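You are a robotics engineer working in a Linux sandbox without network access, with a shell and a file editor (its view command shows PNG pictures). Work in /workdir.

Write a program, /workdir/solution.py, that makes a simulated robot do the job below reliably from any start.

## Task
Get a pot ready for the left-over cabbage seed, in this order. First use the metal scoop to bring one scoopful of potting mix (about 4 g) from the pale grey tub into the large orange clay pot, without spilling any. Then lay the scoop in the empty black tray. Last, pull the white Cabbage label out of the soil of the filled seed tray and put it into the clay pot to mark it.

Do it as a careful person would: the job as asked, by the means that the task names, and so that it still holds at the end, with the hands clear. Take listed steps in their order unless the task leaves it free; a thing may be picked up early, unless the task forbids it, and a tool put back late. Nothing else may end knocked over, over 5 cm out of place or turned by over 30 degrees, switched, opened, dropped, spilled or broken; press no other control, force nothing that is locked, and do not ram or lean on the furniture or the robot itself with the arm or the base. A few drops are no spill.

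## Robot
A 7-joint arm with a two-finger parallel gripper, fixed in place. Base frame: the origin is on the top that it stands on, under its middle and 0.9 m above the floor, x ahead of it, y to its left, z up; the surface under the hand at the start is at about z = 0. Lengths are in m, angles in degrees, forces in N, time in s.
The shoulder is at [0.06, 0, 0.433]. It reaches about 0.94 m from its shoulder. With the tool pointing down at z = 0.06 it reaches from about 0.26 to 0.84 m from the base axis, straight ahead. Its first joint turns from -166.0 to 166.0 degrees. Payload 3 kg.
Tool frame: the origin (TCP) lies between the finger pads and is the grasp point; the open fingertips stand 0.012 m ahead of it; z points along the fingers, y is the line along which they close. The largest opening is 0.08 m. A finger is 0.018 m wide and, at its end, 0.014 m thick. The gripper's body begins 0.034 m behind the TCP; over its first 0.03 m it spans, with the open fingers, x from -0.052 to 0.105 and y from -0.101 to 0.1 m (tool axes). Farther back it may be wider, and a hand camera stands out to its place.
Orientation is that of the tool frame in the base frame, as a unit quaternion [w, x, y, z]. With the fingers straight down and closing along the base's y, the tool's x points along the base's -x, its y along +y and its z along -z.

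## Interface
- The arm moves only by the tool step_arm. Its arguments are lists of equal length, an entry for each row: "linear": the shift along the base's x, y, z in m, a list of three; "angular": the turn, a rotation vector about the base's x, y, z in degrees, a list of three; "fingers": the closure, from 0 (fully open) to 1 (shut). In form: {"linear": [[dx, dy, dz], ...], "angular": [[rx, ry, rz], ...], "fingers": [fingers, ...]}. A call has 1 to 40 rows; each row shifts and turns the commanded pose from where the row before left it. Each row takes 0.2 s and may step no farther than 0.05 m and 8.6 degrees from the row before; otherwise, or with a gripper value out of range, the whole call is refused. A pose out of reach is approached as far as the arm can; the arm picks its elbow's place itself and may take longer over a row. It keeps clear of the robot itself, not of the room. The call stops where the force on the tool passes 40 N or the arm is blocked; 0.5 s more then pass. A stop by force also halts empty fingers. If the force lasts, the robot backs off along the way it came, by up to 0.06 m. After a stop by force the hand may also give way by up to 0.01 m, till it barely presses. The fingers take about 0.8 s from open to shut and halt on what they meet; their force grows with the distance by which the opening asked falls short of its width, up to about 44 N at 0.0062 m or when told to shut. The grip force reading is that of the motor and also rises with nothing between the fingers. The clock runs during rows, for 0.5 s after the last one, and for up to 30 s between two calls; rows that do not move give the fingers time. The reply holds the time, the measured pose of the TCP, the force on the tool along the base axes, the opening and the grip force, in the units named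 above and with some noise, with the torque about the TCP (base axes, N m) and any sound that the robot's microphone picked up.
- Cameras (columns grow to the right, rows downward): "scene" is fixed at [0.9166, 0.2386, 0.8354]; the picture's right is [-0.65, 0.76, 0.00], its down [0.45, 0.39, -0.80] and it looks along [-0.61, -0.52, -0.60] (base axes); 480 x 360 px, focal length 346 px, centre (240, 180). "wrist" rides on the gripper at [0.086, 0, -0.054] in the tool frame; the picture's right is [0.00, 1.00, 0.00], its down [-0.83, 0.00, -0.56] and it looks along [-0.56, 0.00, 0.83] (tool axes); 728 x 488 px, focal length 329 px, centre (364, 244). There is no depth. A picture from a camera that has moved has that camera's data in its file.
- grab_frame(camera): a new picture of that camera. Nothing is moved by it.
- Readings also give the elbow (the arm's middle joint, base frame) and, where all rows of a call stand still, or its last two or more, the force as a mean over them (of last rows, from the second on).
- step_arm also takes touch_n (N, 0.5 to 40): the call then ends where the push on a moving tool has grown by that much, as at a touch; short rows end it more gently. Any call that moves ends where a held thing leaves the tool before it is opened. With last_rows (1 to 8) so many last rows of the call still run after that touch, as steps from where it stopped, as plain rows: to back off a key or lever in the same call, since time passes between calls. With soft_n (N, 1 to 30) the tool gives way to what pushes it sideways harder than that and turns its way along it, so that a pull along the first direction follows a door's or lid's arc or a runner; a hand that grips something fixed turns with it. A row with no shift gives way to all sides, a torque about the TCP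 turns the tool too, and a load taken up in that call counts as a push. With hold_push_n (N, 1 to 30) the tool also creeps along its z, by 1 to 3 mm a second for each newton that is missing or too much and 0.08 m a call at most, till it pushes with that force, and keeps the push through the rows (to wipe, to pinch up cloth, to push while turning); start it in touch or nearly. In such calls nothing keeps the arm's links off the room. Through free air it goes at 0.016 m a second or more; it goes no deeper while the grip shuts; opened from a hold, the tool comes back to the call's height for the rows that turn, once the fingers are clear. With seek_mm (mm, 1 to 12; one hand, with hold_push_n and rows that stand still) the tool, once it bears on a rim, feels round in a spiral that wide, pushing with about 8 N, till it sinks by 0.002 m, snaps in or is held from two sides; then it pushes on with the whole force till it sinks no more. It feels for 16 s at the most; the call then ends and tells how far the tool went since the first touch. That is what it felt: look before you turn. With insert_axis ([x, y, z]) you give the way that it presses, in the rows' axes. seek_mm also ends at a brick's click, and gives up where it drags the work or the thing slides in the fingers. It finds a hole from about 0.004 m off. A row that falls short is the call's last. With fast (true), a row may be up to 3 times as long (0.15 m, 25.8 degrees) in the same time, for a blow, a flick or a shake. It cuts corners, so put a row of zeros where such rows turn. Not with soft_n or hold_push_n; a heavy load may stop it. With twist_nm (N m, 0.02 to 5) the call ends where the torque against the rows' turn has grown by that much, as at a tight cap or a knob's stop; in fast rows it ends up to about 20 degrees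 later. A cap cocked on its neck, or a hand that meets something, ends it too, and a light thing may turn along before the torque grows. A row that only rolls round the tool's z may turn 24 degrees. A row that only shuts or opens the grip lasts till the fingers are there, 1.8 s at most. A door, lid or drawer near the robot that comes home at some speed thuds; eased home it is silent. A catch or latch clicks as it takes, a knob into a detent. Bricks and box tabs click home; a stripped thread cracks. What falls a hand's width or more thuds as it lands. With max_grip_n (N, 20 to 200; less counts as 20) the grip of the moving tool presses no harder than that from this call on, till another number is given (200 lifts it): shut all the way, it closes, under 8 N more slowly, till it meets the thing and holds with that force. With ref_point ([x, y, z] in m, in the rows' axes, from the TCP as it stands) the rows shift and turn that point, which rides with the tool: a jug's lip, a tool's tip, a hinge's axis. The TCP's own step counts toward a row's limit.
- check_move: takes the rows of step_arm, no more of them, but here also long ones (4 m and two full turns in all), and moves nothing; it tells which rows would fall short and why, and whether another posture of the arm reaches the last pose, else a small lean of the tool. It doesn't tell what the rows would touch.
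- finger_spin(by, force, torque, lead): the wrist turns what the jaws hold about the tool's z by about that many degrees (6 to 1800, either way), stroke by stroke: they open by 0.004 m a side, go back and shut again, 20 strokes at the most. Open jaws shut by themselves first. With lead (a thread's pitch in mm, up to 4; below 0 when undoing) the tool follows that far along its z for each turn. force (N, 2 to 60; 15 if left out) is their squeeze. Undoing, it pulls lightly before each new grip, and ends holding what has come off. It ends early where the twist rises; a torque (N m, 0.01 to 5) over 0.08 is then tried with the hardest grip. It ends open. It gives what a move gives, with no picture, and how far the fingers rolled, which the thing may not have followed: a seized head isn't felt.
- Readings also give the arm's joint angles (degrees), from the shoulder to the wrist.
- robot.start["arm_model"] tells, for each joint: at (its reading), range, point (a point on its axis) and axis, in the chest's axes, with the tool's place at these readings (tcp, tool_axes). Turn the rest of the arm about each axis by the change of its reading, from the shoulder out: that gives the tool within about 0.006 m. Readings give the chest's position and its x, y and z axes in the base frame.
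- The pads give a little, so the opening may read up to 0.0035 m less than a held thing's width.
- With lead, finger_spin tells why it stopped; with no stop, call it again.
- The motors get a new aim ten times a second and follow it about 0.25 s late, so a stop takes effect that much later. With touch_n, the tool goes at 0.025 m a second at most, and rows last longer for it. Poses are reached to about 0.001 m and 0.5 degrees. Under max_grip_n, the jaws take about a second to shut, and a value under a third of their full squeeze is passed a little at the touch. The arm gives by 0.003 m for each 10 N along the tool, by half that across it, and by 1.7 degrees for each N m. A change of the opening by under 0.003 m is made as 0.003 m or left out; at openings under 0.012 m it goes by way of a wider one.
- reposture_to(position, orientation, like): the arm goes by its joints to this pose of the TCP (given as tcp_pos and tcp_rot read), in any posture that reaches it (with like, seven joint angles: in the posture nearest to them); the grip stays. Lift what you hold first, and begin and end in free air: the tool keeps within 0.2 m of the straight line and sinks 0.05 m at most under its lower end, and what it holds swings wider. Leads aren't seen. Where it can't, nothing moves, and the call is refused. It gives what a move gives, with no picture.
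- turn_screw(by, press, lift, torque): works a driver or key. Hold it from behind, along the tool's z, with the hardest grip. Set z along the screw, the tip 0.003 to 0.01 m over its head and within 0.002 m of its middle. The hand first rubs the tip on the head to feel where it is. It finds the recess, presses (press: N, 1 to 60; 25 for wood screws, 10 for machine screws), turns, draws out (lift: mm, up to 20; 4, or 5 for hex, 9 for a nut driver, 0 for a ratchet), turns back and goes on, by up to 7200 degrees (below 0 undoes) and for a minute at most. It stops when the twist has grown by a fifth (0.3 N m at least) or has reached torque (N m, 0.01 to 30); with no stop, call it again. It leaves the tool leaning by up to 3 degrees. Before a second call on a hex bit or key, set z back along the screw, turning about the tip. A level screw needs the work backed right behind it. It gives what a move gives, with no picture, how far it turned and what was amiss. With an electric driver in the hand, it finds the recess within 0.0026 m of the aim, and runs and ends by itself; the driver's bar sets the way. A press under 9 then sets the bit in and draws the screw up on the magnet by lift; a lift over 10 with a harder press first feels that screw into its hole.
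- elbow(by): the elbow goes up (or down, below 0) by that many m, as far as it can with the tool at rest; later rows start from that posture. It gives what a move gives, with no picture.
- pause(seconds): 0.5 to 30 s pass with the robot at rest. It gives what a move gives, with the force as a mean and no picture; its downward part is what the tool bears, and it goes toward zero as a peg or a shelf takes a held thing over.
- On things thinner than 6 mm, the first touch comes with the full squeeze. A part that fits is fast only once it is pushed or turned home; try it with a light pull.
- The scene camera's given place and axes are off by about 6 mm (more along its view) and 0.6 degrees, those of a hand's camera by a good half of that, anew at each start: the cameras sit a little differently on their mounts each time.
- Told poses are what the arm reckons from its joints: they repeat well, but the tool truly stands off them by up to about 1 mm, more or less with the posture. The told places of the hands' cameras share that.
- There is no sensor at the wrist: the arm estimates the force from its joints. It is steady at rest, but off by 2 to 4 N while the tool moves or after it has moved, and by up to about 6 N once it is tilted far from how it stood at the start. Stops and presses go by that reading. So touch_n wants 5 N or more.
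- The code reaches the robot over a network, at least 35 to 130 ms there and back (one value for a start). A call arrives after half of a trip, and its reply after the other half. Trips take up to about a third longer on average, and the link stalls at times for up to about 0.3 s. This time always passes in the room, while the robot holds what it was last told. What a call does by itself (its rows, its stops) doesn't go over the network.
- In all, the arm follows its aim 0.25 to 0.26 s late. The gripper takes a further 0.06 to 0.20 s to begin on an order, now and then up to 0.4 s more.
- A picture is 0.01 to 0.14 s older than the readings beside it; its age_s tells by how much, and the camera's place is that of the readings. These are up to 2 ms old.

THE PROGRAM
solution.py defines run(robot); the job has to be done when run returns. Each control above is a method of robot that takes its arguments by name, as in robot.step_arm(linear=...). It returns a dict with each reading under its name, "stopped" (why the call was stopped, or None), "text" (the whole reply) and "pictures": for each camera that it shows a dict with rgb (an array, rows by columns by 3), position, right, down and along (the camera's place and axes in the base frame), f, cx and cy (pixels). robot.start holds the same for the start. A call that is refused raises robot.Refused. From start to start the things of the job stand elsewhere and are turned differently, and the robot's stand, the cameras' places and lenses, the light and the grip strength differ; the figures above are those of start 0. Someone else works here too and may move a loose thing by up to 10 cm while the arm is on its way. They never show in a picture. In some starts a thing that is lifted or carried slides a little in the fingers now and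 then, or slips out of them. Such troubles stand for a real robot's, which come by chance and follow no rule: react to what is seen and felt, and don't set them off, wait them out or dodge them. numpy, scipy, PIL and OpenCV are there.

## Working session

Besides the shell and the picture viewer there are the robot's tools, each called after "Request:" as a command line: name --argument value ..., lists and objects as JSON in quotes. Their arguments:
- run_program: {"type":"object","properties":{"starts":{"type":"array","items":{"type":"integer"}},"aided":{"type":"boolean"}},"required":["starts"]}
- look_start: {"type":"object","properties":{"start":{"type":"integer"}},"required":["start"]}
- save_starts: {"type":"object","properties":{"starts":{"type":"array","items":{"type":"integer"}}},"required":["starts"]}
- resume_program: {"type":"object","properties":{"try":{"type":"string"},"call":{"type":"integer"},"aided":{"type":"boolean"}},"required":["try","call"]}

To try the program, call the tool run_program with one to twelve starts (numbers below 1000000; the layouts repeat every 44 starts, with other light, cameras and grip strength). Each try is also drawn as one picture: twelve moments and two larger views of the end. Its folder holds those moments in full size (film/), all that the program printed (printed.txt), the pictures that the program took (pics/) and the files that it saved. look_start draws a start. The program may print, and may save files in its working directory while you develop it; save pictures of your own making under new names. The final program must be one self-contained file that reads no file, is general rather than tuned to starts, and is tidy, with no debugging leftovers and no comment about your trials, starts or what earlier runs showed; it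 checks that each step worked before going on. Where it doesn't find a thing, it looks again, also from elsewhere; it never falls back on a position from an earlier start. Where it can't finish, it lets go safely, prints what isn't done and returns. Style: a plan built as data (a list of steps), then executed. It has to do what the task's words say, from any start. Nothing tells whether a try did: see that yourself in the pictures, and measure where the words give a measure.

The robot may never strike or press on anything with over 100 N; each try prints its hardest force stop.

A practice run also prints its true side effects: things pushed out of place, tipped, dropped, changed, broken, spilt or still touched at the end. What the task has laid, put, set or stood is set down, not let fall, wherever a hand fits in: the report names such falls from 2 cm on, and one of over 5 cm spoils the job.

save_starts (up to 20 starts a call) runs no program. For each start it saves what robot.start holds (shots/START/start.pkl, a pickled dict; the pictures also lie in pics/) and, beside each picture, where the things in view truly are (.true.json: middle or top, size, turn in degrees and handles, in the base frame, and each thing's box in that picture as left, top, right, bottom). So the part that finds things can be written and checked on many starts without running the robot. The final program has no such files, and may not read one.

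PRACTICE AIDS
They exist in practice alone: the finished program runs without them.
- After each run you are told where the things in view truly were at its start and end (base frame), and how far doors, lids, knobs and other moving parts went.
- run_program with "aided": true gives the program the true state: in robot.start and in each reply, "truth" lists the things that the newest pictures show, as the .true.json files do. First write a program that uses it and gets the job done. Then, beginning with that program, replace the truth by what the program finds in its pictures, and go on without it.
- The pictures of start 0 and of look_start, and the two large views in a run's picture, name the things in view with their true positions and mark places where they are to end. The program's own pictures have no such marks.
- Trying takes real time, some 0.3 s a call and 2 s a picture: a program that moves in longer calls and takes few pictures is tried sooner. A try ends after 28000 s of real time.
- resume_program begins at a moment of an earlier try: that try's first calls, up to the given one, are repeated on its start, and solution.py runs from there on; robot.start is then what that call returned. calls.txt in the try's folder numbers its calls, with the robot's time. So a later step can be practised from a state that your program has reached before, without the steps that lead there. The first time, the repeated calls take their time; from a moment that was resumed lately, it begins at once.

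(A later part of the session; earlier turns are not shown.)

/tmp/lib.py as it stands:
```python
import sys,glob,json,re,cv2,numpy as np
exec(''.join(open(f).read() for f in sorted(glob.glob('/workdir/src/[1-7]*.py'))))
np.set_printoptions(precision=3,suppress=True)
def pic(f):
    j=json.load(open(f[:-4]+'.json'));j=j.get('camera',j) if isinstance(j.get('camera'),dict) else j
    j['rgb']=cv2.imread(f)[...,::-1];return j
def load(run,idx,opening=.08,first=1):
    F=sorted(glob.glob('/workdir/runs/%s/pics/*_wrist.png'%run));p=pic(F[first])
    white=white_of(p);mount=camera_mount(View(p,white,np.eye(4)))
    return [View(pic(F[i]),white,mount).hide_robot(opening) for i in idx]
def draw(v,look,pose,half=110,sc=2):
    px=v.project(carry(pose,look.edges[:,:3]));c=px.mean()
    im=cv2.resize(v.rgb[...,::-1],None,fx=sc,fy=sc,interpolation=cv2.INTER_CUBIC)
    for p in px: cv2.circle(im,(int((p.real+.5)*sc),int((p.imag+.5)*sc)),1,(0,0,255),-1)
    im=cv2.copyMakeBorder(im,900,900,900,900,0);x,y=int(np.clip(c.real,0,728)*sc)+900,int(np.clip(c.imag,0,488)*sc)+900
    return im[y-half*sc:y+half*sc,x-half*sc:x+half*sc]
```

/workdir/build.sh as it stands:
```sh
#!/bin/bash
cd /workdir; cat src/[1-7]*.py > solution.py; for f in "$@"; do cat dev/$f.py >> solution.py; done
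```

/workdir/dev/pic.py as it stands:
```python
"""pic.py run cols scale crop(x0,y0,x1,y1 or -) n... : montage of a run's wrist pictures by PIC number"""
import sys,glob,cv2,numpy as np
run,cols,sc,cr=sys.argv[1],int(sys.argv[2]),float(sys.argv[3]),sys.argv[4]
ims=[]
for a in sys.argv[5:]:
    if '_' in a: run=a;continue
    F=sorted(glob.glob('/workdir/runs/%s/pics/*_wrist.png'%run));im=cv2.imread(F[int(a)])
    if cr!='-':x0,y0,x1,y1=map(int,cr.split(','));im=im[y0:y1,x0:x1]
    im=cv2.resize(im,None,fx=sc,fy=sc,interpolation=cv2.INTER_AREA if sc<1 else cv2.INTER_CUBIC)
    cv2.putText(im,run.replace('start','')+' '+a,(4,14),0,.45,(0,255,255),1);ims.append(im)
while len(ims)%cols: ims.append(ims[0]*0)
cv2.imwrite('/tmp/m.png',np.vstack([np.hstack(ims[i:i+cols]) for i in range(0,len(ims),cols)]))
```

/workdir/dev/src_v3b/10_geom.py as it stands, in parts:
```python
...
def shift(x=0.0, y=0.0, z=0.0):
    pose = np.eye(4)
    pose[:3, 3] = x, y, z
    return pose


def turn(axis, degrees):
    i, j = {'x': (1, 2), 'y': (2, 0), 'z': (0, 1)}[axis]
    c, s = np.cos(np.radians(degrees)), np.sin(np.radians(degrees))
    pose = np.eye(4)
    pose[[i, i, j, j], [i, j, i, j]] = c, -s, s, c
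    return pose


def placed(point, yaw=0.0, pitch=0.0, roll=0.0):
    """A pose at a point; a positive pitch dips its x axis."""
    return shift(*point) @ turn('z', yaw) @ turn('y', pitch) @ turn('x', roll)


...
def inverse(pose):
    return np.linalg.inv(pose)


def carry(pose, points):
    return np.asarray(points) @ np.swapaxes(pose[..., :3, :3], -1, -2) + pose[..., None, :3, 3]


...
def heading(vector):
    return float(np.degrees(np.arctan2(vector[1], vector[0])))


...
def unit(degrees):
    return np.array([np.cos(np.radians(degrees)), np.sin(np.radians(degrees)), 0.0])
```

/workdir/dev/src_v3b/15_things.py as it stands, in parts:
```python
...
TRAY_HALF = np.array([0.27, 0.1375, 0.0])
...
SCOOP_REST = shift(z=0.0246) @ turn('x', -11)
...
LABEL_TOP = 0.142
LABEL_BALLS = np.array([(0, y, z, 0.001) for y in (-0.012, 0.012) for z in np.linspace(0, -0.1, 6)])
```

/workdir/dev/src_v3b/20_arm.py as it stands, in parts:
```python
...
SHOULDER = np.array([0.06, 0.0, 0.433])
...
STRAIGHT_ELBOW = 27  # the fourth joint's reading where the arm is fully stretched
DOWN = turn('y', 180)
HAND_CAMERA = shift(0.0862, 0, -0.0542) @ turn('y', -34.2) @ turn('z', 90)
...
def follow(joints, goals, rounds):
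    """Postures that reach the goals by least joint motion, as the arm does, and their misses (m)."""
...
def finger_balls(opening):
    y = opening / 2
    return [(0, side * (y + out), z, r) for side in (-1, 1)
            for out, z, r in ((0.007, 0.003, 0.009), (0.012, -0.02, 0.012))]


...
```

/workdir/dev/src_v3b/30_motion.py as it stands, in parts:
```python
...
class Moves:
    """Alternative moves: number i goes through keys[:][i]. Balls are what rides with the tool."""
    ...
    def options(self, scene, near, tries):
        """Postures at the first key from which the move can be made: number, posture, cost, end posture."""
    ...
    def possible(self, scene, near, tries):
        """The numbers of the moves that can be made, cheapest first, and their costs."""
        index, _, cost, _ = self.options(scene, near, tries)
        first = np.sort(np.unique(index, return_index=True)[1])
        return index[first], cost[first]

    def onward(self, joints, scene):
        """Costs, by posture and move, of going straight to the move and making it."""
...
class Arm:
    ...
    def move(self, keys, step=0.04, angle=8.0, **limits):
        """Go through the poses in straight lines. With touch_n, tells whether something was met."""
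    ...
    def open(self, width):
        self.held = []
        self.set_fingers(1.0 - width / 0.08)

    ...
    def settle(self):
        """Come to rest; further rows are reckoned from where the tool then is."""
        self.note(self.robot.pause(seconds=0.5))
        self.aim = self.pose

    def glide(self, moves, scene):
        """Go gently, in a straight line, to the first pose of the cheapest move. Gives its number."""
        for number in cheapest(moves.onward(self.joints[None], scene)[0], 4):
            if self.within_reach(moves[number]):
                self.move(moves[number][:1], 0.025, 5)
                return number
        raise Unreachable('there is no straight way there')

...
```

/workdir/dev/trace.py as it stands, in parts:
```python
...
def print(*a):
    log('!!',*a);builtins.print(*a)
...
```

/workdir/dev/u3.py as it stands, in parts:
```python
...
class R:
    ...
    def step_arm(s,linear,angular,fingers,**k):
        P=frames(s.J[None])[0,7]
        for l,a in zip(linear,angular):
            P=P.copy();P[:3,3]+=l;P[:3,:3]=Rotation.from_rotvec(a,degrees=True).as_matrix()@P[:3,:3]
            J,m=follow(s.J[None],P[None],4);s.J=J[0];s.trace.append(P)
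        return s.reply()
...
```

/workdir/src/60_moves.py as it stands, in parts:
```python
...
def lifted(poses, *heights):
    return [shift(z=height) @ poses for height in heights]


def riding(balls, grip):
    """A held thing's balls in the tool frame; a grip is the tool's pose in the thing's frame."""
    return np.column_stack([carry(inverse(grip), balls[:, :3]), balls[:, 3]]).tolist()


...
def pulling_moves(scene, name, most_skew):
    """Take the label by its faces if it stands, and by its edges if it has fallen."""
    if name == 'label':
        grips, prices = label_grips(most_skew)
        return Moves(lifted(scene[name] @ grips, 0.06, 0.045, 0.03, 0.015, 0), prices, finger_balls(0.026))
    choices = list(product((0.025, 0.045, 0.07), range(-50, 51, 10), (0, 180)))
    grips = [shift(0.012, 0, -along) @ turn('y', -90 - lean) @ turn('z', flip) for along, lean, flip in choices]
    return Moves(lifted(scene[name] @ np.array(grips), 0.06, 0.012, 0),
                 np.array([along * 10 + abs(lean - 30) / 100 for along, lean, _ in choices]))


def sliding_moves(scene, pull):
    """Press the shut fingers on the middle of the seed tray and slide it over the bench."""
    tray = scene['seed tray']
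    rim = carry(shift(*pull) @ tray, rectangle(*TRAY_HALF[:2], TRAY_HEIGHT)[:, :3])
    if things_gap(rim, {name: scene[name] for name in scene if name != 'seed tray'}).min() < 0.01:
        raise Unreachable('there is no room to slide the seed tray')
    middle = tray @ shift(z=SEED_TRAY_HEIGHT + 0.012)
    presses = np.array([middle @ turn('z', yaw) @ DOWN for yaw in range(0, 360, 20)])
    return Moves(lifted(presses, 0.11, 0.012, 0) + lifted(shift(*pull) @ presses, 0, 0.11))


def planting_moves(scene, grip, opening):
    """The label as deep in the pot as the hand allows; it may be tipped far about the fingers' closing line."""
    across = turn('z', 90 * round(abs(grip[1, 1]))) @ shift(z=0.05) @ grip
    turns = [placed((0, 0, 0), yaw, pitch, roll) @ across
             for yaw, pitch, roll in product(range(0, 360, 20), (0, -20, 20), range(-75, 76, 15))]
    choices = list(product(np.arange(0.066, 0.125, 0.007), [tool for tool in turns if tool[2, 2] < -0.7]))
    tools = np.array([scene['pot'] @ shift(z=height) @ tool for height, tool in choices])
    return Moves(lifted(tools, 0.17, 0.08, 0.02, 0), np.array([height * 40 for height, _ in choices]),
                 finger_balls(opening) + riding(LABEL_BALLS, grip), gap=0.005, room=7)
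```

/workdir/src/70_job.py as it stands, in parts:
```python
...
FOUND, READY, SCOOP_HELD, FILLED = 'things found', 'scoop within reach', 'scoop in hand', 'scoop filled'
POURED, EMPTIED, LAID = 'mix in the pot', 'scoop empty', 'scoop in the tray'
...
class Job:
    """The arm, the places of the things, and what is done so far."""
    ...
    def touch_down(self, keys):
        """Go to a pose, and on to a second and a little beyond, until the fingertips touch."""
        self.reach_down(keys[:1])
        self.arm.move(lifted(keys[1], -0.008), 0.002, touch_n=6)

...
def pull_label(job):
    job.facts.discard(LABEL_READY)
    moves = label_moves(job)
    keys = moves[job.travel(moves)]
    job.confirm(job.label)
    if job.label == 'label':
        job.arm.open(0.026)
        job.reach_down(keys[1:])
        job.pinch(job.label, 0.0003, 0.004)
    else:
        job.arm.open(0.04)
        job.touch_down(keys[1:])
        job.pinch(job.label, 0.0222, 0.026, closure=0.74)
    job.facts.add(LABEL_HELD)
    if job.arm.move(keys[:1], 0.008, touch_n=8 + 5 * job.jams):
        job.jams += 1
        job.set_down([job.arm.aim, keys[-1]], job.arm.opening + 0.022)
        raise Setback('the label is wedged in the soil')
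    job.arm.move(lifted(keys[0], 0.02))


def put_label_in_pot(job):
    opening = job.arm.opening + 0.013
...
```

View /tmp/m.png

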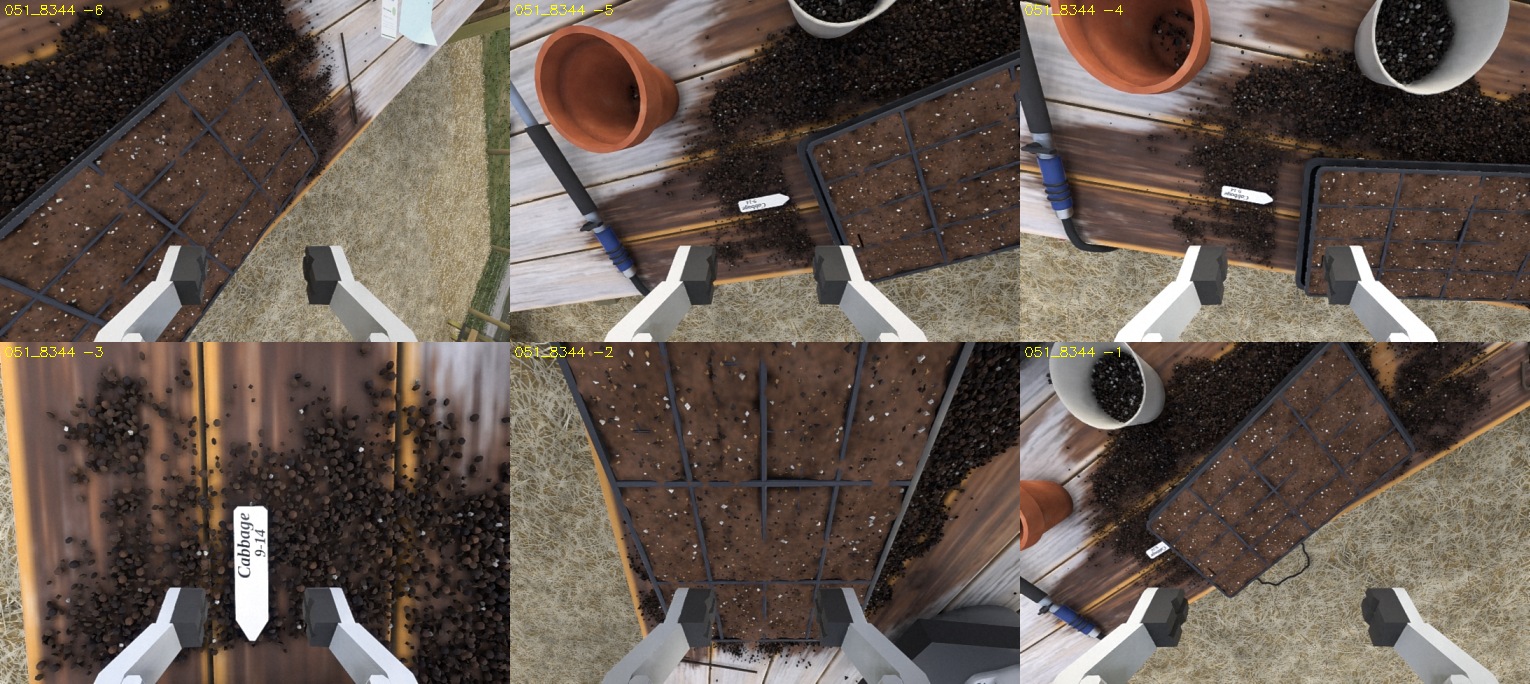

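```bash
cd /workdir && python3 - <<'E'
def sub(f,a,b,n=1):
    s=open('src/'+f).read();assert s.count(a)==n,(f,a,s.count(a));open('src/'+f,'w').write(s.replace(a,b))
sub('60_moves.py','''    turns = [placed((0, 0, 0), yaw, pitch, roll) @ across
             for yaw, pitch, roll in product(range(0, 360, 20), (0, -20, 20), range(-75, 76, 15))]
    choices = list(product(np.arange(0.066, 0.125, 0.007), [tool for tool in turns if tool[2, 2] < -0.7]))
    tools = np.array([scene['pot'] @ shift(z=height) @ tool for height, tool in choices])
    return Moves(lifted(tools, 0.17, 0.08, 0.02, 0), np.array([height * 40 for height, _ in choices]),
                 finger_balls(opening) + riding(LABEL_BALLS, grip), gap=0.005, room=7)
''','''    turns = [(placed((0, 0, 0), yaw, pitch, roll) @ across, abs(roll) > 75)
             for yaw, pitch, roll in product(range(0, 360, 20), (0, -20, 20), range(-165, 166, 15))]
    choices = [(scene['pot'] @ shift(z=height) @ tool, height * 40 + 3 * head_down)
               for height in np.arange(0.066, 0.125, 0.007) for tool, head_down in turns if tool[2, 2] < -0.7]
    tools, prices = map(np.array, zip(*choices))
    return Moves(lifted(tools, 0.17, 0.08, 0.02, 0), prices, finger_balls(opening) + riding(LABEL_BALLS, grip),
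                 gap=0.005, room=7)
''')
E
cat > /tmp/l.py <<'E'
exec(open('/tmp/lib.py').read())
import time
near=np.array([30,40,0,80,0,60,0.])
for pot in (shift(.863,.243),shift(.918,.24)):
  scene={'pot':pot}
  for along in (.012,.025,.045,.07):
    row=[]
    for lean in (-50,-30,-10,10,30,50):
      cell=[]
      for flip in (0,180):
        grip=shift(0.012,0,-along)@turn('y',-90-lean)@turn('z',flip)
        m=planting_moves(scene,grip,.0364);i,c=m.possible(scene,near,900)
        if len(i):
            lab=m[i[0]][-1]@inverse(grip);P=carry(lab,[(0,0,0),(0,0,-.1)])
            cell.append('%2.0f/%2.0f'%(P[0,2]*100,P[1,2]*100))
        else: cell.append(' -   ')
      row.append(' '.join(cell))
    print(along,' | '.join(row))
E
time python3 /tmp/l.py
```

```text
0.012 11/13  -    | 12/10  -    | 13/ 8 10/13 | 13/ 6 14/ 9 | 13/ 4 14/ 5 | 13/ 3 13/ 3
0.025 11/13  -    | 13/11  9/16 | 11/ 9 10/13 | 14/ 7 14/ 9 | 14/ 6 14/ 5 | 14/ 5 14/ 5
0.045  9/14  7/16 |  8/15 13/10 | 12/10 12/10 | 13/ 8 13/ 8 | 14/ 7 15/ 6 | 13/ 8 13/ 8
0.07  5/15  5/15 |  6/14  9/11 | 13/10 13/10 | 14/ 9 14/ 9 | 16/ 9 16/ 9 |  -    13/11
0.012  -     -    |  -     -    |  -     -    |  -     -    | 16/ 6 14/ 5 | 15/ 5 14/ 4
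0.025  -     -    |  -     -    |  -     -    | 10/13 11/13 | 17/ 7 15/ 5 | 12/10 15/ 5
0.045  -     -    |  -     -    |  9/16 15/10 | 10/15  -    | 11/13 17/ 7 |  -    17/ 7
0.07 10/13 10/12 |  6/16 11/11 |  -     -    |  -     -    |  -     -    |  -     -   
real	0m43.183s
user	0m41.179s
sys	0m1.590s
```

```bash
cd /workdir && python3 - <<'E'
def sub(f,a,b,n=1):
    s=open('src/'+f).read();assert s.count(a)==n,(f,a,s.count(a));open('src/'+f,'w').write(s.replace(a,b))
sub('60_moves.py','abs(lean - 30) / 100 for','abs(lean - np.copysign(30, 0.05 - along)) / 100 for')
sub('60_moves.py','''    return Moves(lifted(scene[name] @ np.array(grips), 0.06, 0.012, 0),
                 np.array([along * 10 + abs(lean - np.copysign(30, 0.05 - along)) / 100 for along, lean, _ in choices]))
''','''    prices = [along * 10 + abs(lean - np.copysign(30, 0.05 - along)) / 100 for along, lean, _ in choices]
    return Moves(lifted(scene[name] @ np.array(grips), 0.06, 0.012, 0), np.array(prices))
''')
sub('70_job.py','lifted(keys[1], -0.008)','lifted(keys[1], -0.014)')
E
grep -n " 37[0-9]\.\| 36[0-9]\." runs/051_start8344/calls.txt | tr '\n' ';'
cat > dev/exp13.py <<'E'


_init = Job.__init__
def _resumed(job, robot):
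    robot.step_arm(linear=[[0, 0, 0]], angular=[[0, 0, 0]], fingers=[0])
    _init(job, robot)
    job.arm.open(0.08); job.arm.settle()
    job.scene = {'tub': shift(.525, .178), 'pot': shift(.863, .243), 'tray': placed((.55, -.11, 0), 0),
       'seed tray': placed((.3355, .47, 0), 9), 'green pot': shift(.9, 0)}
    job.facts = {FOUND, POURED, EMPTIED, LAID}
    job.seed_tray_home, job.slides = np.array([.385, .502, 0]), 2
Job.__init__ = _resumed
E
./build.sh trace exp13
cat > /tmp/mc.py <<'E'
exec(open('/tmp/lib.py').read())
near=np.array([30,40,0,80,0,60,0.])
LAY=[({'tub':shift(.573,.196),'pot':shift(.85,.245),'tray':placed((.6,-.06,0),0),'seed tray':placed((.435,.552,0),9)},(.662,.635)),
({'tub':shift(.394,-.33),'pot':shift(.382,-.70),'tray':placed((.09,-.45,0),-90),'seed tray':placed((.702,-.286,0),-81)},(.785,-.512)),
({'tub':shift(.55,-.35),'pot':shift(.72,-.48),'tray':placed((.382,-.537,0),-45),'seed tray':placed((.70,.01,0),-36)},(.917,-.089)),
({'tub':shift(.53,.175),'pot':shift(.80,.2),'tray':placed((.55,-.11,0),0),'seed tray':placed((.385,.502,0),9)},(.612,.585))]
rng=np.random.default_rng(0)
def polar(p):d=np.array([*p[:2],0])-SHOULDER*[1,1,0];return np.array([np.linalg.norm(d),heading(d)])
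for inward in (0,.07,.14):
  ok=n=0;lens=[]
  for scene,start in LAY:
    a=polar(start);b=a-[inward,0];c=polar(scene['pot'][:3,3])
    way=np.vstack([np.linspace(a,b,20),np.linspace(b,c,60)]);P=np.array([SHOULDER*[1,1,0]+unit(t)*r for r,t in way])
    s=np.r_[0,np.cumsum(np.linalg.norm(np.diff(P,axis=0),axis=1))];lens.append(s[-1]);k=0
    for u in np.linspace(0,s[-1]-.06,25):
        p=np.array([np.interp(u,s,P[:,i]) for i in range(3)])+[*rng.normal(0,.03,2),0]
        on=(np.abs(carry(inverse(scene['seed tray']),[p])[0,:2])<TRAY_HALF[:2]).all()
        good=False;yaw=rng.uniform(0,360)
        for slid in (0,.04,.08,.12):
            d=-unit(polar(p)[1])*slid;sc=dict(scene);sc['seed tray']=shift(*d)@scene['seed tray']
            sc['fallen label']=placed(p+(d+[0,0,.084] if on else [0,0,.006]),yaw)@turn('y',-90)@shift(z=.05)
            if len(pulling_moves(sc,'fallen label',0).possible(sc,near,300)[0]):good=True;break
        k+=good
    print(inward,k,'/25',round(s[-1],2),flush=True)
E
(python3 /tmp/mc.py > /tmp/mc.txt 2>&1 &)
```

```text
289:289 361.0 s check_move;290:290 362.4 s step_arm;291:291 362.5 s check_move;292:292 363.5 s pause;293:293 363.6 s grab_frame;294:294 364.8 s check_move;295:295 366.8 s step_arm;296:296 366.8 s check_move;297:297 367.9 s pause;298:298 368.0 s grab_frame;299:299 369.3 s check_move;300:300 372.5 s step_arm;301:301 372.6 s check_move;302:302 373.7 s pause;303:303 373.7 s grab_frame;304:304 374.4 s check_move;305:305 375.9 s step_arm;306:306 376.0 s check_move;307:307 377.1 s pause;308:308 377.2 s grab_frame;309:309 378.0 s check_move;
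```

Request:
resume_program --try "051_start8344" --call 308

```text
start 8344: the program ran to its end; ended at 495 s after 92 calls; force stops 0; side effects: none; picture: runs/052_start8344/film.png
truly, at the start (base frame, m): potting scoop middle [0.327, 0.178, 0.021], turned 98.0 degrees; potting mix tub middle [0.525, 0.178, 0.056], turned -57.0 degrees; clay plant pot middle [0.863, 0.243, 0.07], turned -65.0 degrees; spare flat middle [0.55, -0.11, 0.029], turned 0.0 degrees; cabbage label middle [0.612, 0.585, 0.09], turned 9.0 degrees
truly, at the end (base frame, m): potting scoop middle [0.464, -0.086, 0.025], turned -15.0 degrees; potting mix tub middle [0.525, 0.178, 0.056], turned -57.0 degrees; clay plant pot middle [0.863, 0.243, 0.07], turned -65.0 degrees; spare flat middle [0.55, -0.11, 0.029], turned 0.0 degrees; cabbage cell insert middle [0.382, 0.503, 0.043], turned 9.0 degrees
truly, parts that move: wand valve turns from 0 (shut) to 90 (open) degrees: -0 at the start, -0 to -0 on the way, -0 at the end
Done.
```

```bash
cd /workdir; cat /tmp/mc.txt; grep -A40 "## pull_label" runs/052_start8344/log.txt | cut -c1-200; python3 dev/pic.py 052_start8344 3 .7 - -6 -5 -4 -3 -2 -1; ./build.sh trace
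```

```text
0 8 /25 0.44
0 12 /25 0.45
0 10 /25 0.44
0 10 /25 0.43
0.07 16 /25 0.49
0.07 18 /25 0.49
0.07 17 /25 0.49
0.07 20 /25 0.48
0.14 22 /25 0.55
0.14 19 /25 0.54
0.14 18 /25 0.55
0.14 22 /25 0.55
## pull_label  t 423.4 lip 0.0275
   t 428.6 [0.6975, 0.4845, 0.0816] [44.3, 71.3, -8.9, 62.0, -9.6, 32.8, -129.4] F [0.0, 0.3, -0.4] w 0.0798  
   t 429.8 [0.6974, 0.4845, 0.0815] [44.3, 71.3, -8.9, 62.0, -9.6, 32.8, -129.4] F [0.1, 0.3, -0.5] w 0.0798  
PIC 11
 fitted fallen label [0.7646 0.4857 0.0095 y89.5 p-90.0 r90.1] e1.02 t0.98 s1.00 moved 2.1
   t 431.1 [0.6974, 0.4845, 0.0816] [44.3, 71.3, -8.9, 62.0, -9.6, 32.8, -129.4] F [0.1, 0.3, -0.5] w 0.0399  
   t 433.6 [0.6964, 0.4856, 0.0328] [43.6, 79.6, -8.5, 53.8, -10.0, 32.8, -128.5] F [1.4, -0.4, 1.7] w 0.0399  
   t 436.6 [0.6968, 0.486, 0.0152] [43.1, 83.3, -8.2, 49.3, -10.1, 33.3, -128.5] F [1.1, 1.7, 0.3] w 0.0399 stopped in row 12: the force on the tool changed by as much as was asked; the commanded pose
   t 437.7 [0.6966, 0.486, 0.0151] [43.1, 83.4, -8.2, 49.3, -10.1, 33.3, -128.5] F [1.0, 1.7, -0.2] w 0.0234  
   t 441.0 [0.6962, 0.4855, 0.0812] [43.6, 71.0, -7.7, 62.4, -11.3, 32.5, -128.6] F [1.0, -0.9, -2.1] w 0.0234  
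   t 441.8 [0.6954, 0.4846, 0.1002] [43.7, 67.9, -7.5, 65.2, -11.7, 32.8, -128.7] F [0.9, 1.3, -1.2] w 0.0234  
## put_label_in_pot  t 441.8 lip 0.0275
   t 445.7 [0.8436, 0.24, 0.2903] [15.2, 49.4, 3.1, 70.5, -7.5, 40.7, -168.2] F [1.0, 1.6, -1.3] w 0.0234  
   t 446.9 [0.8436, 0.2401, 0.2904] [15.2, 49.4, 3.1, 70.5, -7.5, 40.7, -168.3] F [1.1, 1.6, -1.2] w 0.0234  
PIC 12
 fitted pot [0.8624 0.2426 0.0000 y0.0 p-0.0 r0.0] e0.90 t0.83 s1.00 moved 0.7
   t 451.3 [0.8431, 0.2394, 0.2005] [15.7, 57.5, 2.0, 70.0, -6.9, 32.7, -168.7] F [0.4, -1.1, 1.7] w 0.0234  
   t 452.3 [0.843, 0.2396, 0.2007] [15.7, 57.4, 2.0, 70.0, -6.9, 32.7, -168.7] F [0.5, -1.0, 1.7] w 0.0234  
PIC 13
 fitted pot [0.8629 0.2426 0.0000 y0.0 p-0.0 r0.0] e0.89 t0.88 s0.79 moved 0.5
   t 455.4 [0.8436, 0.2397, 0.1408] [15.8, 64.9, 1.9, 65.8, -7.8, 29.6, -167.4] F [0.6, 0.3, -0.2] w 0.0234  
   t 458.0 [0.8432, 0.2393, 0.1206] [15.8, 67.5, 2.0, 64.0, -8.1, 28.8, -167.2] F [0.2, -0.8, 1.6] w 0.0234  
   t 459.2 [0.8432, 0.2393, 0.1207] [15.8, 67.5, 2.0, 64.0, -8.1, 28.8, -167.2] F [0.2, -0.8, 1.6] w 0.0367  
   t 461.6 [0.8428, 0.2397, 0.2895] [15.3, 49.2, 2.8, 71.2, -6.9, 39.9, -168.5] F [-0.1, -0.7, -1.1] w 0.0367  
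## check_label  t 461.6 lip 0.0275
   t 462.8 [0.8432, 0.2398, 0.291] [15.3, 49.1, 2.8, 71.2, -6.9, 40.0, -168.5] F [-1.1, -0.6, -0.3] w 0.0794  
   t 463.8 [0.8432, 0.2398, 0.2909] [15.3, 49.1, 2.8, 71.2, -6.9, 40.0, -168.5] F [-1.1, -0.6, -0.3] w 0.0794  
PIC 14
 label shows True
## restore_seed_tray  t 463.8 lip 0.0275
## slide seed tray t 463.8 lip 0.0275
   t 470.0 [0.3353, 0.4695, 0.2034] [49.1, 21.3, 10.1, 128.3, -7.3, 31.1, -123.7] F [0.5, 0.2, 1.1] w 0.0794  
   t 471.2 [0.3355, 0.4696, 0.2033] [49.0, 21.3, 10.2, 128.2, -7.1, 31.2, -123.9] F [0.8, 0.7, 1.2] w 0.0794  
PIC 15
 fitted seed tray [0.3328 0.4693 0.0000 y8.6 p-0.0 r0.0] e0.83 t0.96 s0.45 moved 2.6
   t 472.9 [0.3355, 0.4696, 0.2033] [49.0, 21.3, 10.2, 128.2, -7.1, 31.2, -123.9] F [0.7, 0.6, 1.2] w 0.0  
   t 477.4 [0.3325, 0.4692, 0.1062] [52.3, 34.8, 6.3, 125.3, -10.2, 20.5, -121.4] F [-0.8, 0.8, 0.4] w 0.0  
   t 479.6 [0.3331, 0.4699, 0.0946] [52.5, 36.7, 6.0, 124.5, -10.8, 19.5, -121.0] F [0.4, -1.2, 2.2] w 0.0 stopped in row 8: the force on the tool changed by as much as was asked; the commanded pose n
   t 483.0 [0.38, 0.5025, 0.0944] [49.6, 41.9, 7.1, 113.4, -11.0, 25.3, -124.0] F [-10.5, -3.8, 22.0] w 0.0  
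   t 484.8 [0.382, 0.5004, 0.1954] [47.6, 28.5, 9.5, 117.5, -8.0, 34.3, -126.2] F [-0.4, 0.1, -1.7] w 0.0  
   t 486.1 [0.3821, 0.5005, 0.1954] [47.6, 28.6, 9.5, 117.4, -8.0, 34.4, -126.2] F [-0.5, 0.1, -1.5] w 0.0437  
```

View /tmp/m.png

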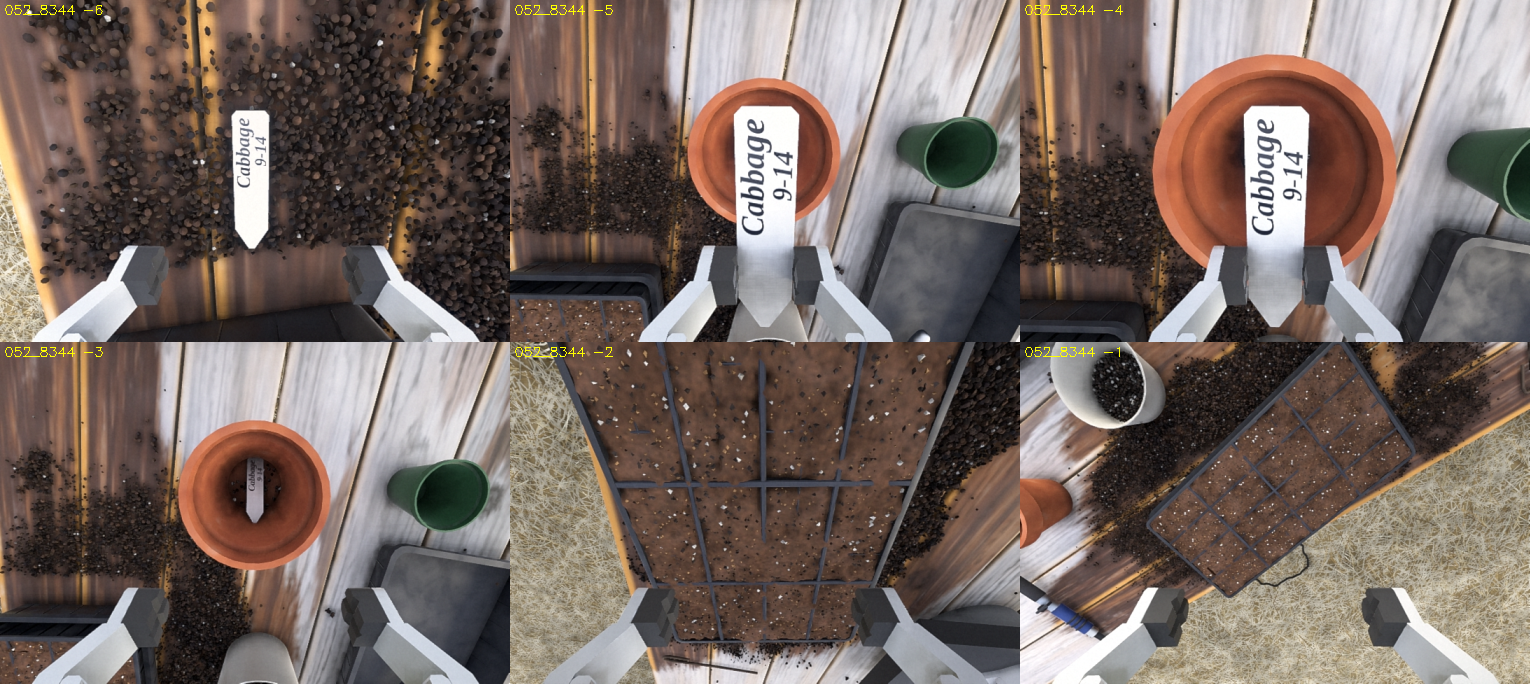

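Request:
run_program --starts '[8534]'

```text
start 8534: the program ran to its end; ended at 607 s after 398 calls; force stops 0; side effects: none; picture: runs/053_start8534/film.png
truly, at the start (base frame, m): potting scoop middle [0.218, -0.037, 0.021], turned 92.0 degrees; potting mix tub middle [0.303, -0.36, 0.056], turned 25.0 degrees; clay plant pot middle [0.332, -0.709, 0.07], turned 62.0 degrees; spare flat middle [0.04, -0.5, 0.029], turned -90.0 degrees; cabbage cell insert middle [0.652, -0.335, 0.043], turned -81.0 degrees; cabbage seed tray middle [0.652, -0.335, 0.029], turned -81.0 degrees
truly, at the end (base frame, m): potting scoop middle [0.035, -0.454, 0.025], turned -89.0 degrees; potting mix tub middle [0.299, -0.363, 0.056], turned 25.0 degrees; clay plant pot middle [0.332, -0.709, 0.07], turned 62.0 degrees; spare flat middle [0.04, -0.5, 0.029], turned -90.0 degrees; cabbage label middle [0.334, -0.711, 0.038], turned 29.0 degrees
truly, parts that move: wand valve turns from 0 (shut) to 90 (open) degrees: -0 at the start, -0 to -0 on the way, -0 at the end
(w 5.5 h 28) (w 6.0 h 28) (w 2.9 h 29) (w 1.9 h 27) (w 2.3 h 25) (w 3.3 h 24) (w 4.2 h 23) Done.
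```

```bash
cd /workdir; grep -v "^   t" runs/053_start8534/log.txt | grep -v "PIC\| hand \| load " | cut -c1-150 | sed -n 1,50p; grep -A14 "## slide scoop" runs/053_start8534/log.txt | grep " F " | sed -E 's/\[[^]]*\] F/F/' | cut -c1-150; python3 dev/pic.py 053_start8534 4 .55 - 7 8 9 10 11 12 13 14 15 16 17 18
```

```text
## survey  t 0.0 lip 0.0275
 found tub [0.3022 -0.3615 0.0000 y0.0 p-0.0 r0.0] e0.83 t0.99 s1.50
 found green pot [0.1446 -0.8524 0.0000 y0.0 p-0.0 r0.0] e0.50 t0.95 s1.00
 found pot [0.3308 -0.7100 0.0000 y0.0 p-0.0 r0.0] e0.70 t0.98 s1.19
 found scoop [0.2119 -0.0170 0.0246 y-86.1 p0.1 r-5.7] e0.72 t0.94 s2.19
 found seed tray [0.6495 -0.3362 0.0000 y99.1 p-0.0 r0.0] e0.83 t0.98 s3.02
 found tray [0.0379 -0.5022 0.0000 y90.1 p-0.0 r0.0] e1.05 t0.98 s2.07
## bring_scoop_into_reach  t 19.7 lip 0.0275
 found scoop [0.2153 -0.0154 0.0246 y-87.6 p0.0 r-12.7] e0.78 t0.92 s1.00
## fetch_scoop  t 39.4 lip 0.0275
## slide scoop t 39.4 lip 0.0275
 fitted scoop [0.2157 -0.0156 0.0246 y-87.4 p0.0 r-9.8] e0.69 t0.86 s0.94 moved 0.4
 found scoop [0.3248 -0.0917 0.0246 y-78.5 p-0.1 r9.4] e0.84 t0.82 s1.00
## take_scoop  t 65.6 lip 0.0275
 fitted scoop [0.3254 -0.0933 0.0246 y-78.9 p-0.1 r10.2] e0.92 t0.96 s1.00 moved 1.7
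 fitted scoop [0.3256 -0.0928 0.0246 y-78.9 p-0.1 r10.5] e0.93 t0.94 s0.99 moved 0.5
## fill_scoop  t 84.0 lip 0.0275
## dig  t 85.0 lip 0.0275
 fitted tub [0.3030 -0.3608 0.0000 y0.0 p-0.0 r0.0] e0.69 t0.96 s0.55 moved 1.1
 fitted tub [0.3037 -0.3613 0.0000 y0.0 p-0.0 r0.0] e0.71 t0.91 s0.18 moved 0.8
 WEIGHT 5.45 lip 0.0275 pic 18
## tip_out tub t 123.1 lip 0.0279
 fitted tub [0.3030 -0.3607 0.0000 y0.0 p-0.0 r0.0] e0.74 t0.96 s0.54 moved 0.1
 fitted tub [0.3024 -0.3610 0.0000 y0.0 p-0.0 r0.0] e0.67 t0.94 s0.33 moved 0.7
## dig  t 146.6 lip 0.0279
 fitted tub [0.3029 -0.3609 0.0000 y0.0 p-0.0 r0.0] e0.68 t0.96 s0.54 moved 0.5
 fitted tub [0.3039 -0.3610 0.0000 y0.0 p-0.0 r0.0] e0.74 t0.91 s0.20 moved 1.0
 WEIGHT 6.00 lip 0.0279 pic 27
## tip_out tub t 178.0 lip 0.0288
 fitted tub [0.3028 -0.3607 0.0000 y0.0 p-0.0 r0.0] e0.65 t0.96 s0.54 moved 0.2
 fitted tub [0.3024 -0.3614 0.0000 y0.0 p-0.0 r0.0] e0.61 t0.94 s0.33 moved 0.8
## dig  t 201.3 lip 0.0288
 fitted tub [0.3031 -0.3607 0.0000 y0.0 p-0.0 r0.0] e0.68 t0.96 s0.53 moved 1.0
 fitted tub [0.3033 -0.3610 0.0000 y0.0 p-0.0 r0.0] e0.74 t0.91 s0.20 moved 0.4
 WEIGHT 2.87 lip 0.0288 pic 38
## tip_out tub t 237.9 lip 0.0274
 fitted tub [0.3029 -0.3610 0.0000 y0.0 p-0.0 r0.0] e0.67 t0.96 s0.54 moved 0.4
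 fitted tub [0.3025 -0.3611 0.0000 y0.0 p-0.0 r0.0] e0.66 t0.94 s0.35 moved 0.3
## dig  t 261.3 lip 0.0274
 fitted tub [0.3027 -0.3615 0.0000 y0.0 p-0.0 r0.0] e0.76 t0.96 s0.54 moved 0.4
 fitted tub [0.3024 -0.3617 0.0000 y0.0 p-0.0 r0.0] e0.73 t0.92 s0.19 moved 0.5
 WEIGHT 1.90 lip 0.0274 pic 48
## tip_out tub t 302.9 lip 0.0254
 fitted tub [0.3028 -0.3607 0.0000 y0.0 p-0.0 r0.0] e0.72 t0.96 s0.54 moved 0.7
 fitted tub [0.3027 -0.3609 0.0000 y0.0 p-0.0 r0.0] e0.67 t0.94 s0.36 moved 0.2
## dig  t 332.4 lip 0.0254
 fitted tub [0.3029 -0.3606 0.0000 y0.0 p-0.0 r0.0] e0.72 t0.96 s0.54 moved 0.4
 fitted tub [0.3026 -0.3612 0.0000 y0.0 p-0.0 r0.0] e0.73 t0.92 s0.21 moved 0.7
 WEIGHT 2.29 lip 0.0254 pic 59
## tip_out tub t 369.7 lip 0.0236
   t 44.9 [0.2271, -0.0859, 0.1051] F [0.6, 0.6, -1.1] w 0.0801  
   t 46.0 [0.2271, -0.0858, 0.1051] F [0.8, 0.7, -1.2] w 0.0801  
   t 47.5 [0.2271, -0.0858, 0.105] F [0.8, 0.7, -1.2] w 0.0  
   t 51.1 [0.2274, -0.0872, 0.0263] F [0.0, -0.1, 0.4] w 0.0  
   t 52.7 [0.228, -0.0876, 0.0213] F [0.5, -0.1, 0.6] w 0.0 stopped in row 5: the force on the tool changed by as much as was asked; the commanded pos
   t 59.9 [0.3668, -0.1657, 0.0213] F [-1.8, 1.0, 2.2] w 0.0  
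   t 61.6 [0.3659, -0.1653, 0.1311] F [-0.1, -0.6, -0.5] w 0.0  
   t 62.8 [0.3662, -0.1652, 0.1311] F [0.2, -1.0, -0.7] w 0.044  
   t 64.5 [0.4745, -0.1334, 0.2313] F [0.0, -1.5, -0.7] w 0.044  
   t 65.6 [0.4745, -0.1334, 0.2312] F [-0.4, -1.5, -0.7] w 0.044  
```

View /tmp/m.png

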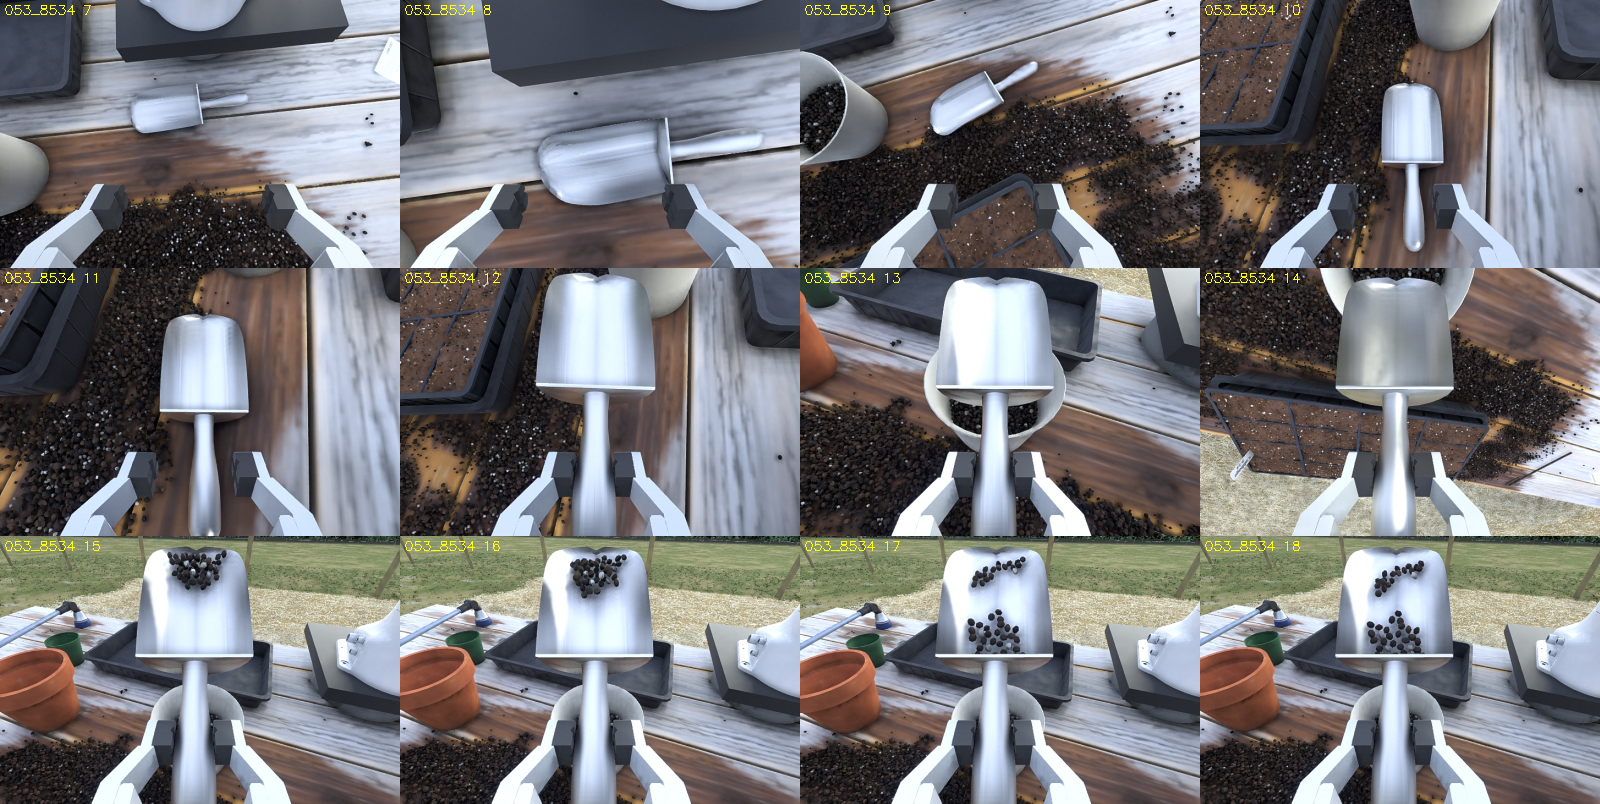

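```bash
cd /workdir && python3 - <<'E'
def sub(f,a,b,n=1):
    s=open('src/'+f).read();assert s.count(a)==n,(f,a,s.count(a));open('src/'+f,'w').write(s.replace(a,b))
sub('60_moves.py','''def sliding_moves(''','''def inward_moves(tool, balls):
    """Draw the hand in from full stretch, so that it carries over places that it can reach down to."""
    outward = (tool[:3, 3] - SHOULDER) * [1, 1, 0]
    excess = outward * max(0, 1 - EASY_REACH / np.linalg.norm(outward))
    parts = np.array([1, 0.7, 0.4])
    return Moves([[shift(*-excess * part) @ tool for part in parts]], 3 * (1 - parts), balls, gap=0.015)


def sliding_moves(''')
sub('20_arm.py','''DOWN = turn''','''EASY_REACH = 0.73  # out to here the hand reaches the bench, however it is turned
DOWN = turn''')
sub('70_job.py','''    job.arm.move(lifted(keys[0], 0.02))
''','''    job.arm.move(lifted(keys[0], 0.02))
    with suppress(Unreachable):
        job.arm.glide(inward_moves(job.arm.aim, job.arm.held), job.scene)
''')
E
cat > /tmp/l.py <<'E'
exec(open('/tmp/lib.py').read())
near=np.array([30,40,0,80,0,60,0.])
LAY=[({'tub':shift(.573,.196),'pot':shift(.91,.245),'tray':placed((.6,-.06,0),0),'seed tray':placed((.435,.552,0),9)},(.662,.635),9),
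({'tub':shift(.394,-.33),'pot':shift(.382,-.70),'tray':placed((.09,-.45,0),-90),'seed tray':placed((.702,-.286,0),-81)},(.785,-.512),-81),
({'tub':shift(.55,-.35),'pot':shift(.72,-.48),'tray':placed((.382,-.537,0),-45),'seed tray':placed((.70,.01,0),-36)},(.917,-.089),-36),
({'tub':shift(.53,.175),'pot':shift(.80,.2),'tray':placed((.55,-.11,0),0),'seed tray':placed((.385,.502,0),9)},(.612,.585),9)]
for scene,p,yaw in LAY:
  for slid in (0,.04):
    d=-unit(heading(np.array([*p,0])-SHOULDER))*slid;sc=dict(scene);sc['seed tray']=shift(*d)@sc['seed tray'];sc['label']=shift(*d)@placed((*p,LABEL_TOP),yaw)
    m=pulling_moves(sc,'label',9.5);i,j,c,a=m.options(sc,near,900);out=[]
    for k in range(min(6,len(i))):
        top=shift(z=.02)@m[i[k]][0];q=follow(j[k][None],top[None],5)[0]
        held=riding(LABEL_BALLS,inverse(sc['label'])@m[i[k]][-1])
        out.append(inward_moves(top,held).onward(q,sc)[0].round(1).tolist())
    print(p,slid,out)
E
python3 /tmp/l.py
cat > dev/exp14.py <<'E'


_init = Job.__init__
def _resumed(job, robot):
    robot.step_arm(linear=[[0, 0, 0]], angular=[[0, 0, 0]], fingers=[0])
    _init(job, robot)
    job.arm.open(0.044); job.arm.settle()
    job.scene = {'tub': shift(.3022, -.3615), 'pot': shift(.331, -.71), 'tray': placed((.038, -.502, 0), 90),
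       'seed tray': placed((.65, -.336, 0), 99), 'green pot': shift(.145, -.852),
       'scoop': placed((.357, -.098, 0), -90) @ SCOOP_REST}
    job.facts = {FOUND}
Job.__init__ = _resumed
PLAN = PLAN[:3]
E
./build.sh trace exp14
```

```text
(0.662, 0.635) 0 [[0.6, 1.4, 2.2], [0.6, 1.4, 2.2], [0.5, 1.3, 2.1], [0.6, 1.4, 2.2], [0.6, 1.4, 2.2], [0.5, 1.3, 2.1]]
(0.662, 0.635) 0.04 [[0.3, 1.2, 2.0], [0.4, 1.2, 2.0], [0.4, 1.2, 2.1], [0.4, 1.3, 2.1], [0.3, 1.1, 2.0], [0.4, 1.2, 2.0]]
(0.785, -0.512) 0 [[0.6, 1.3, 2.1], [0.7, 1.5, 2.3], [0.8, 1.6, 2.4], [0.6, 1.3, 2.1], [0.6, 1.3, 2.1], [1.1, 1.9, 2.7]]
(0.785, -0.512) 0.04 [[0.4, 1.2, 2.0], [0.4, 1.2, 2.0], [0.4, 1.2, 2.0], [0.4, 1.2, 2.0], [0.4, 1.2, 2.0], [0.4, 1.2, 2.0]]
(0.917, -0.089) 0 [[1.0, 1.8, 2.6], [0.6, 1.4, 2.2], [0.5, 1.4, 2.2], [0.6, 1.4, 2.2], [0.5, 1.4, 2.2], [0.6, 1.4, 2.2]]
(0.917, -0.089) 0.04 [[0.3, 1.1, 2.0], [0.3, 1.1, 2.0], [0.3, 1.1, 2.0], [0.4, 1.2, 2.1], [0.4, 1.3, 2.1], [0.3, 1.1, 2.0]]
(0.612, 0.585) 0 [[0.4, 1.2, 2.0], [0.3, 1.1, 2.0], [0.4, 1.2, 2.0], [0.4, 1.2, 2.1], [0.5, 1.3, 2.1], [0.3, 1.1, 2.0]]
(0.612, 0.585) 0.04 [[0.3, 1.1, 1.9], [0.3, 1.1, 1.9], [0.3, 1.1, 1.9], [0.4, 1.1, 2.0], [0.4, 1.2, 2.0], [0.4, 1.2, 2.0]]
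```

Request:
resume_program --try "050_start8534" --call 39

```text
start 8534: the program ran to its end; ended at 613 s after 322 calls; force stops 1, the hardest at 40 N; side effects: none; picture: runs/054_start8534/film.png
truly, at the start (base frame, m): potting scoop middle [0.218, -0.037, 0.021], turned 92.0 degrees; potting mix tub middle [0.303, -0.36, 0.056], turned 25.0 degrees; clay plant pot middle [0.332, -0.709, 0.07], turned 62.0 degrees; spare flat middle [0.04, -0.5, 0.029], turned -90.0 degrees; cabbage cell insert middle [0.652, -0.335, 0.043], turned -81.0 degrees; cabbage seed tray middle [0.652, -0.335, 0.029], turned -81.0 degrees
truly, at the end (base frame, m): potting scoop middle [0.142, -0.07, 0.021], turned 104.0 degrees; potting mix tub middle [0.303, -0.36, 0.056], turned 25.0 degrees; clay plant pot middle [0.332, -0.709, 0.07], turned 62.0 degrees; spare flat middle [0.04, -0.5, 0.029], turned -90.0 degrees
bring_scoop_into_reach: the scoop was not where it had been
bring_scoop_into_reach: the scoop is not to be seen
survey: not found: scoop
survey: not found: scoop
survey: not found: scoop
bring_scoop_into_reach: the scoop lies out of reach
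bring_scoop_into_reach: it is out of reach
bring_scoop_into_reach: the scoop lies out of reach
bring_scoop_into_reach: the scoop lies out of reach
bring_scoop_into_reach: the scoop lies out of reach
bring_scoop_into_reach: the scoop is not to be seen
Not done: things found, scoop within reach, scoop in hand
```

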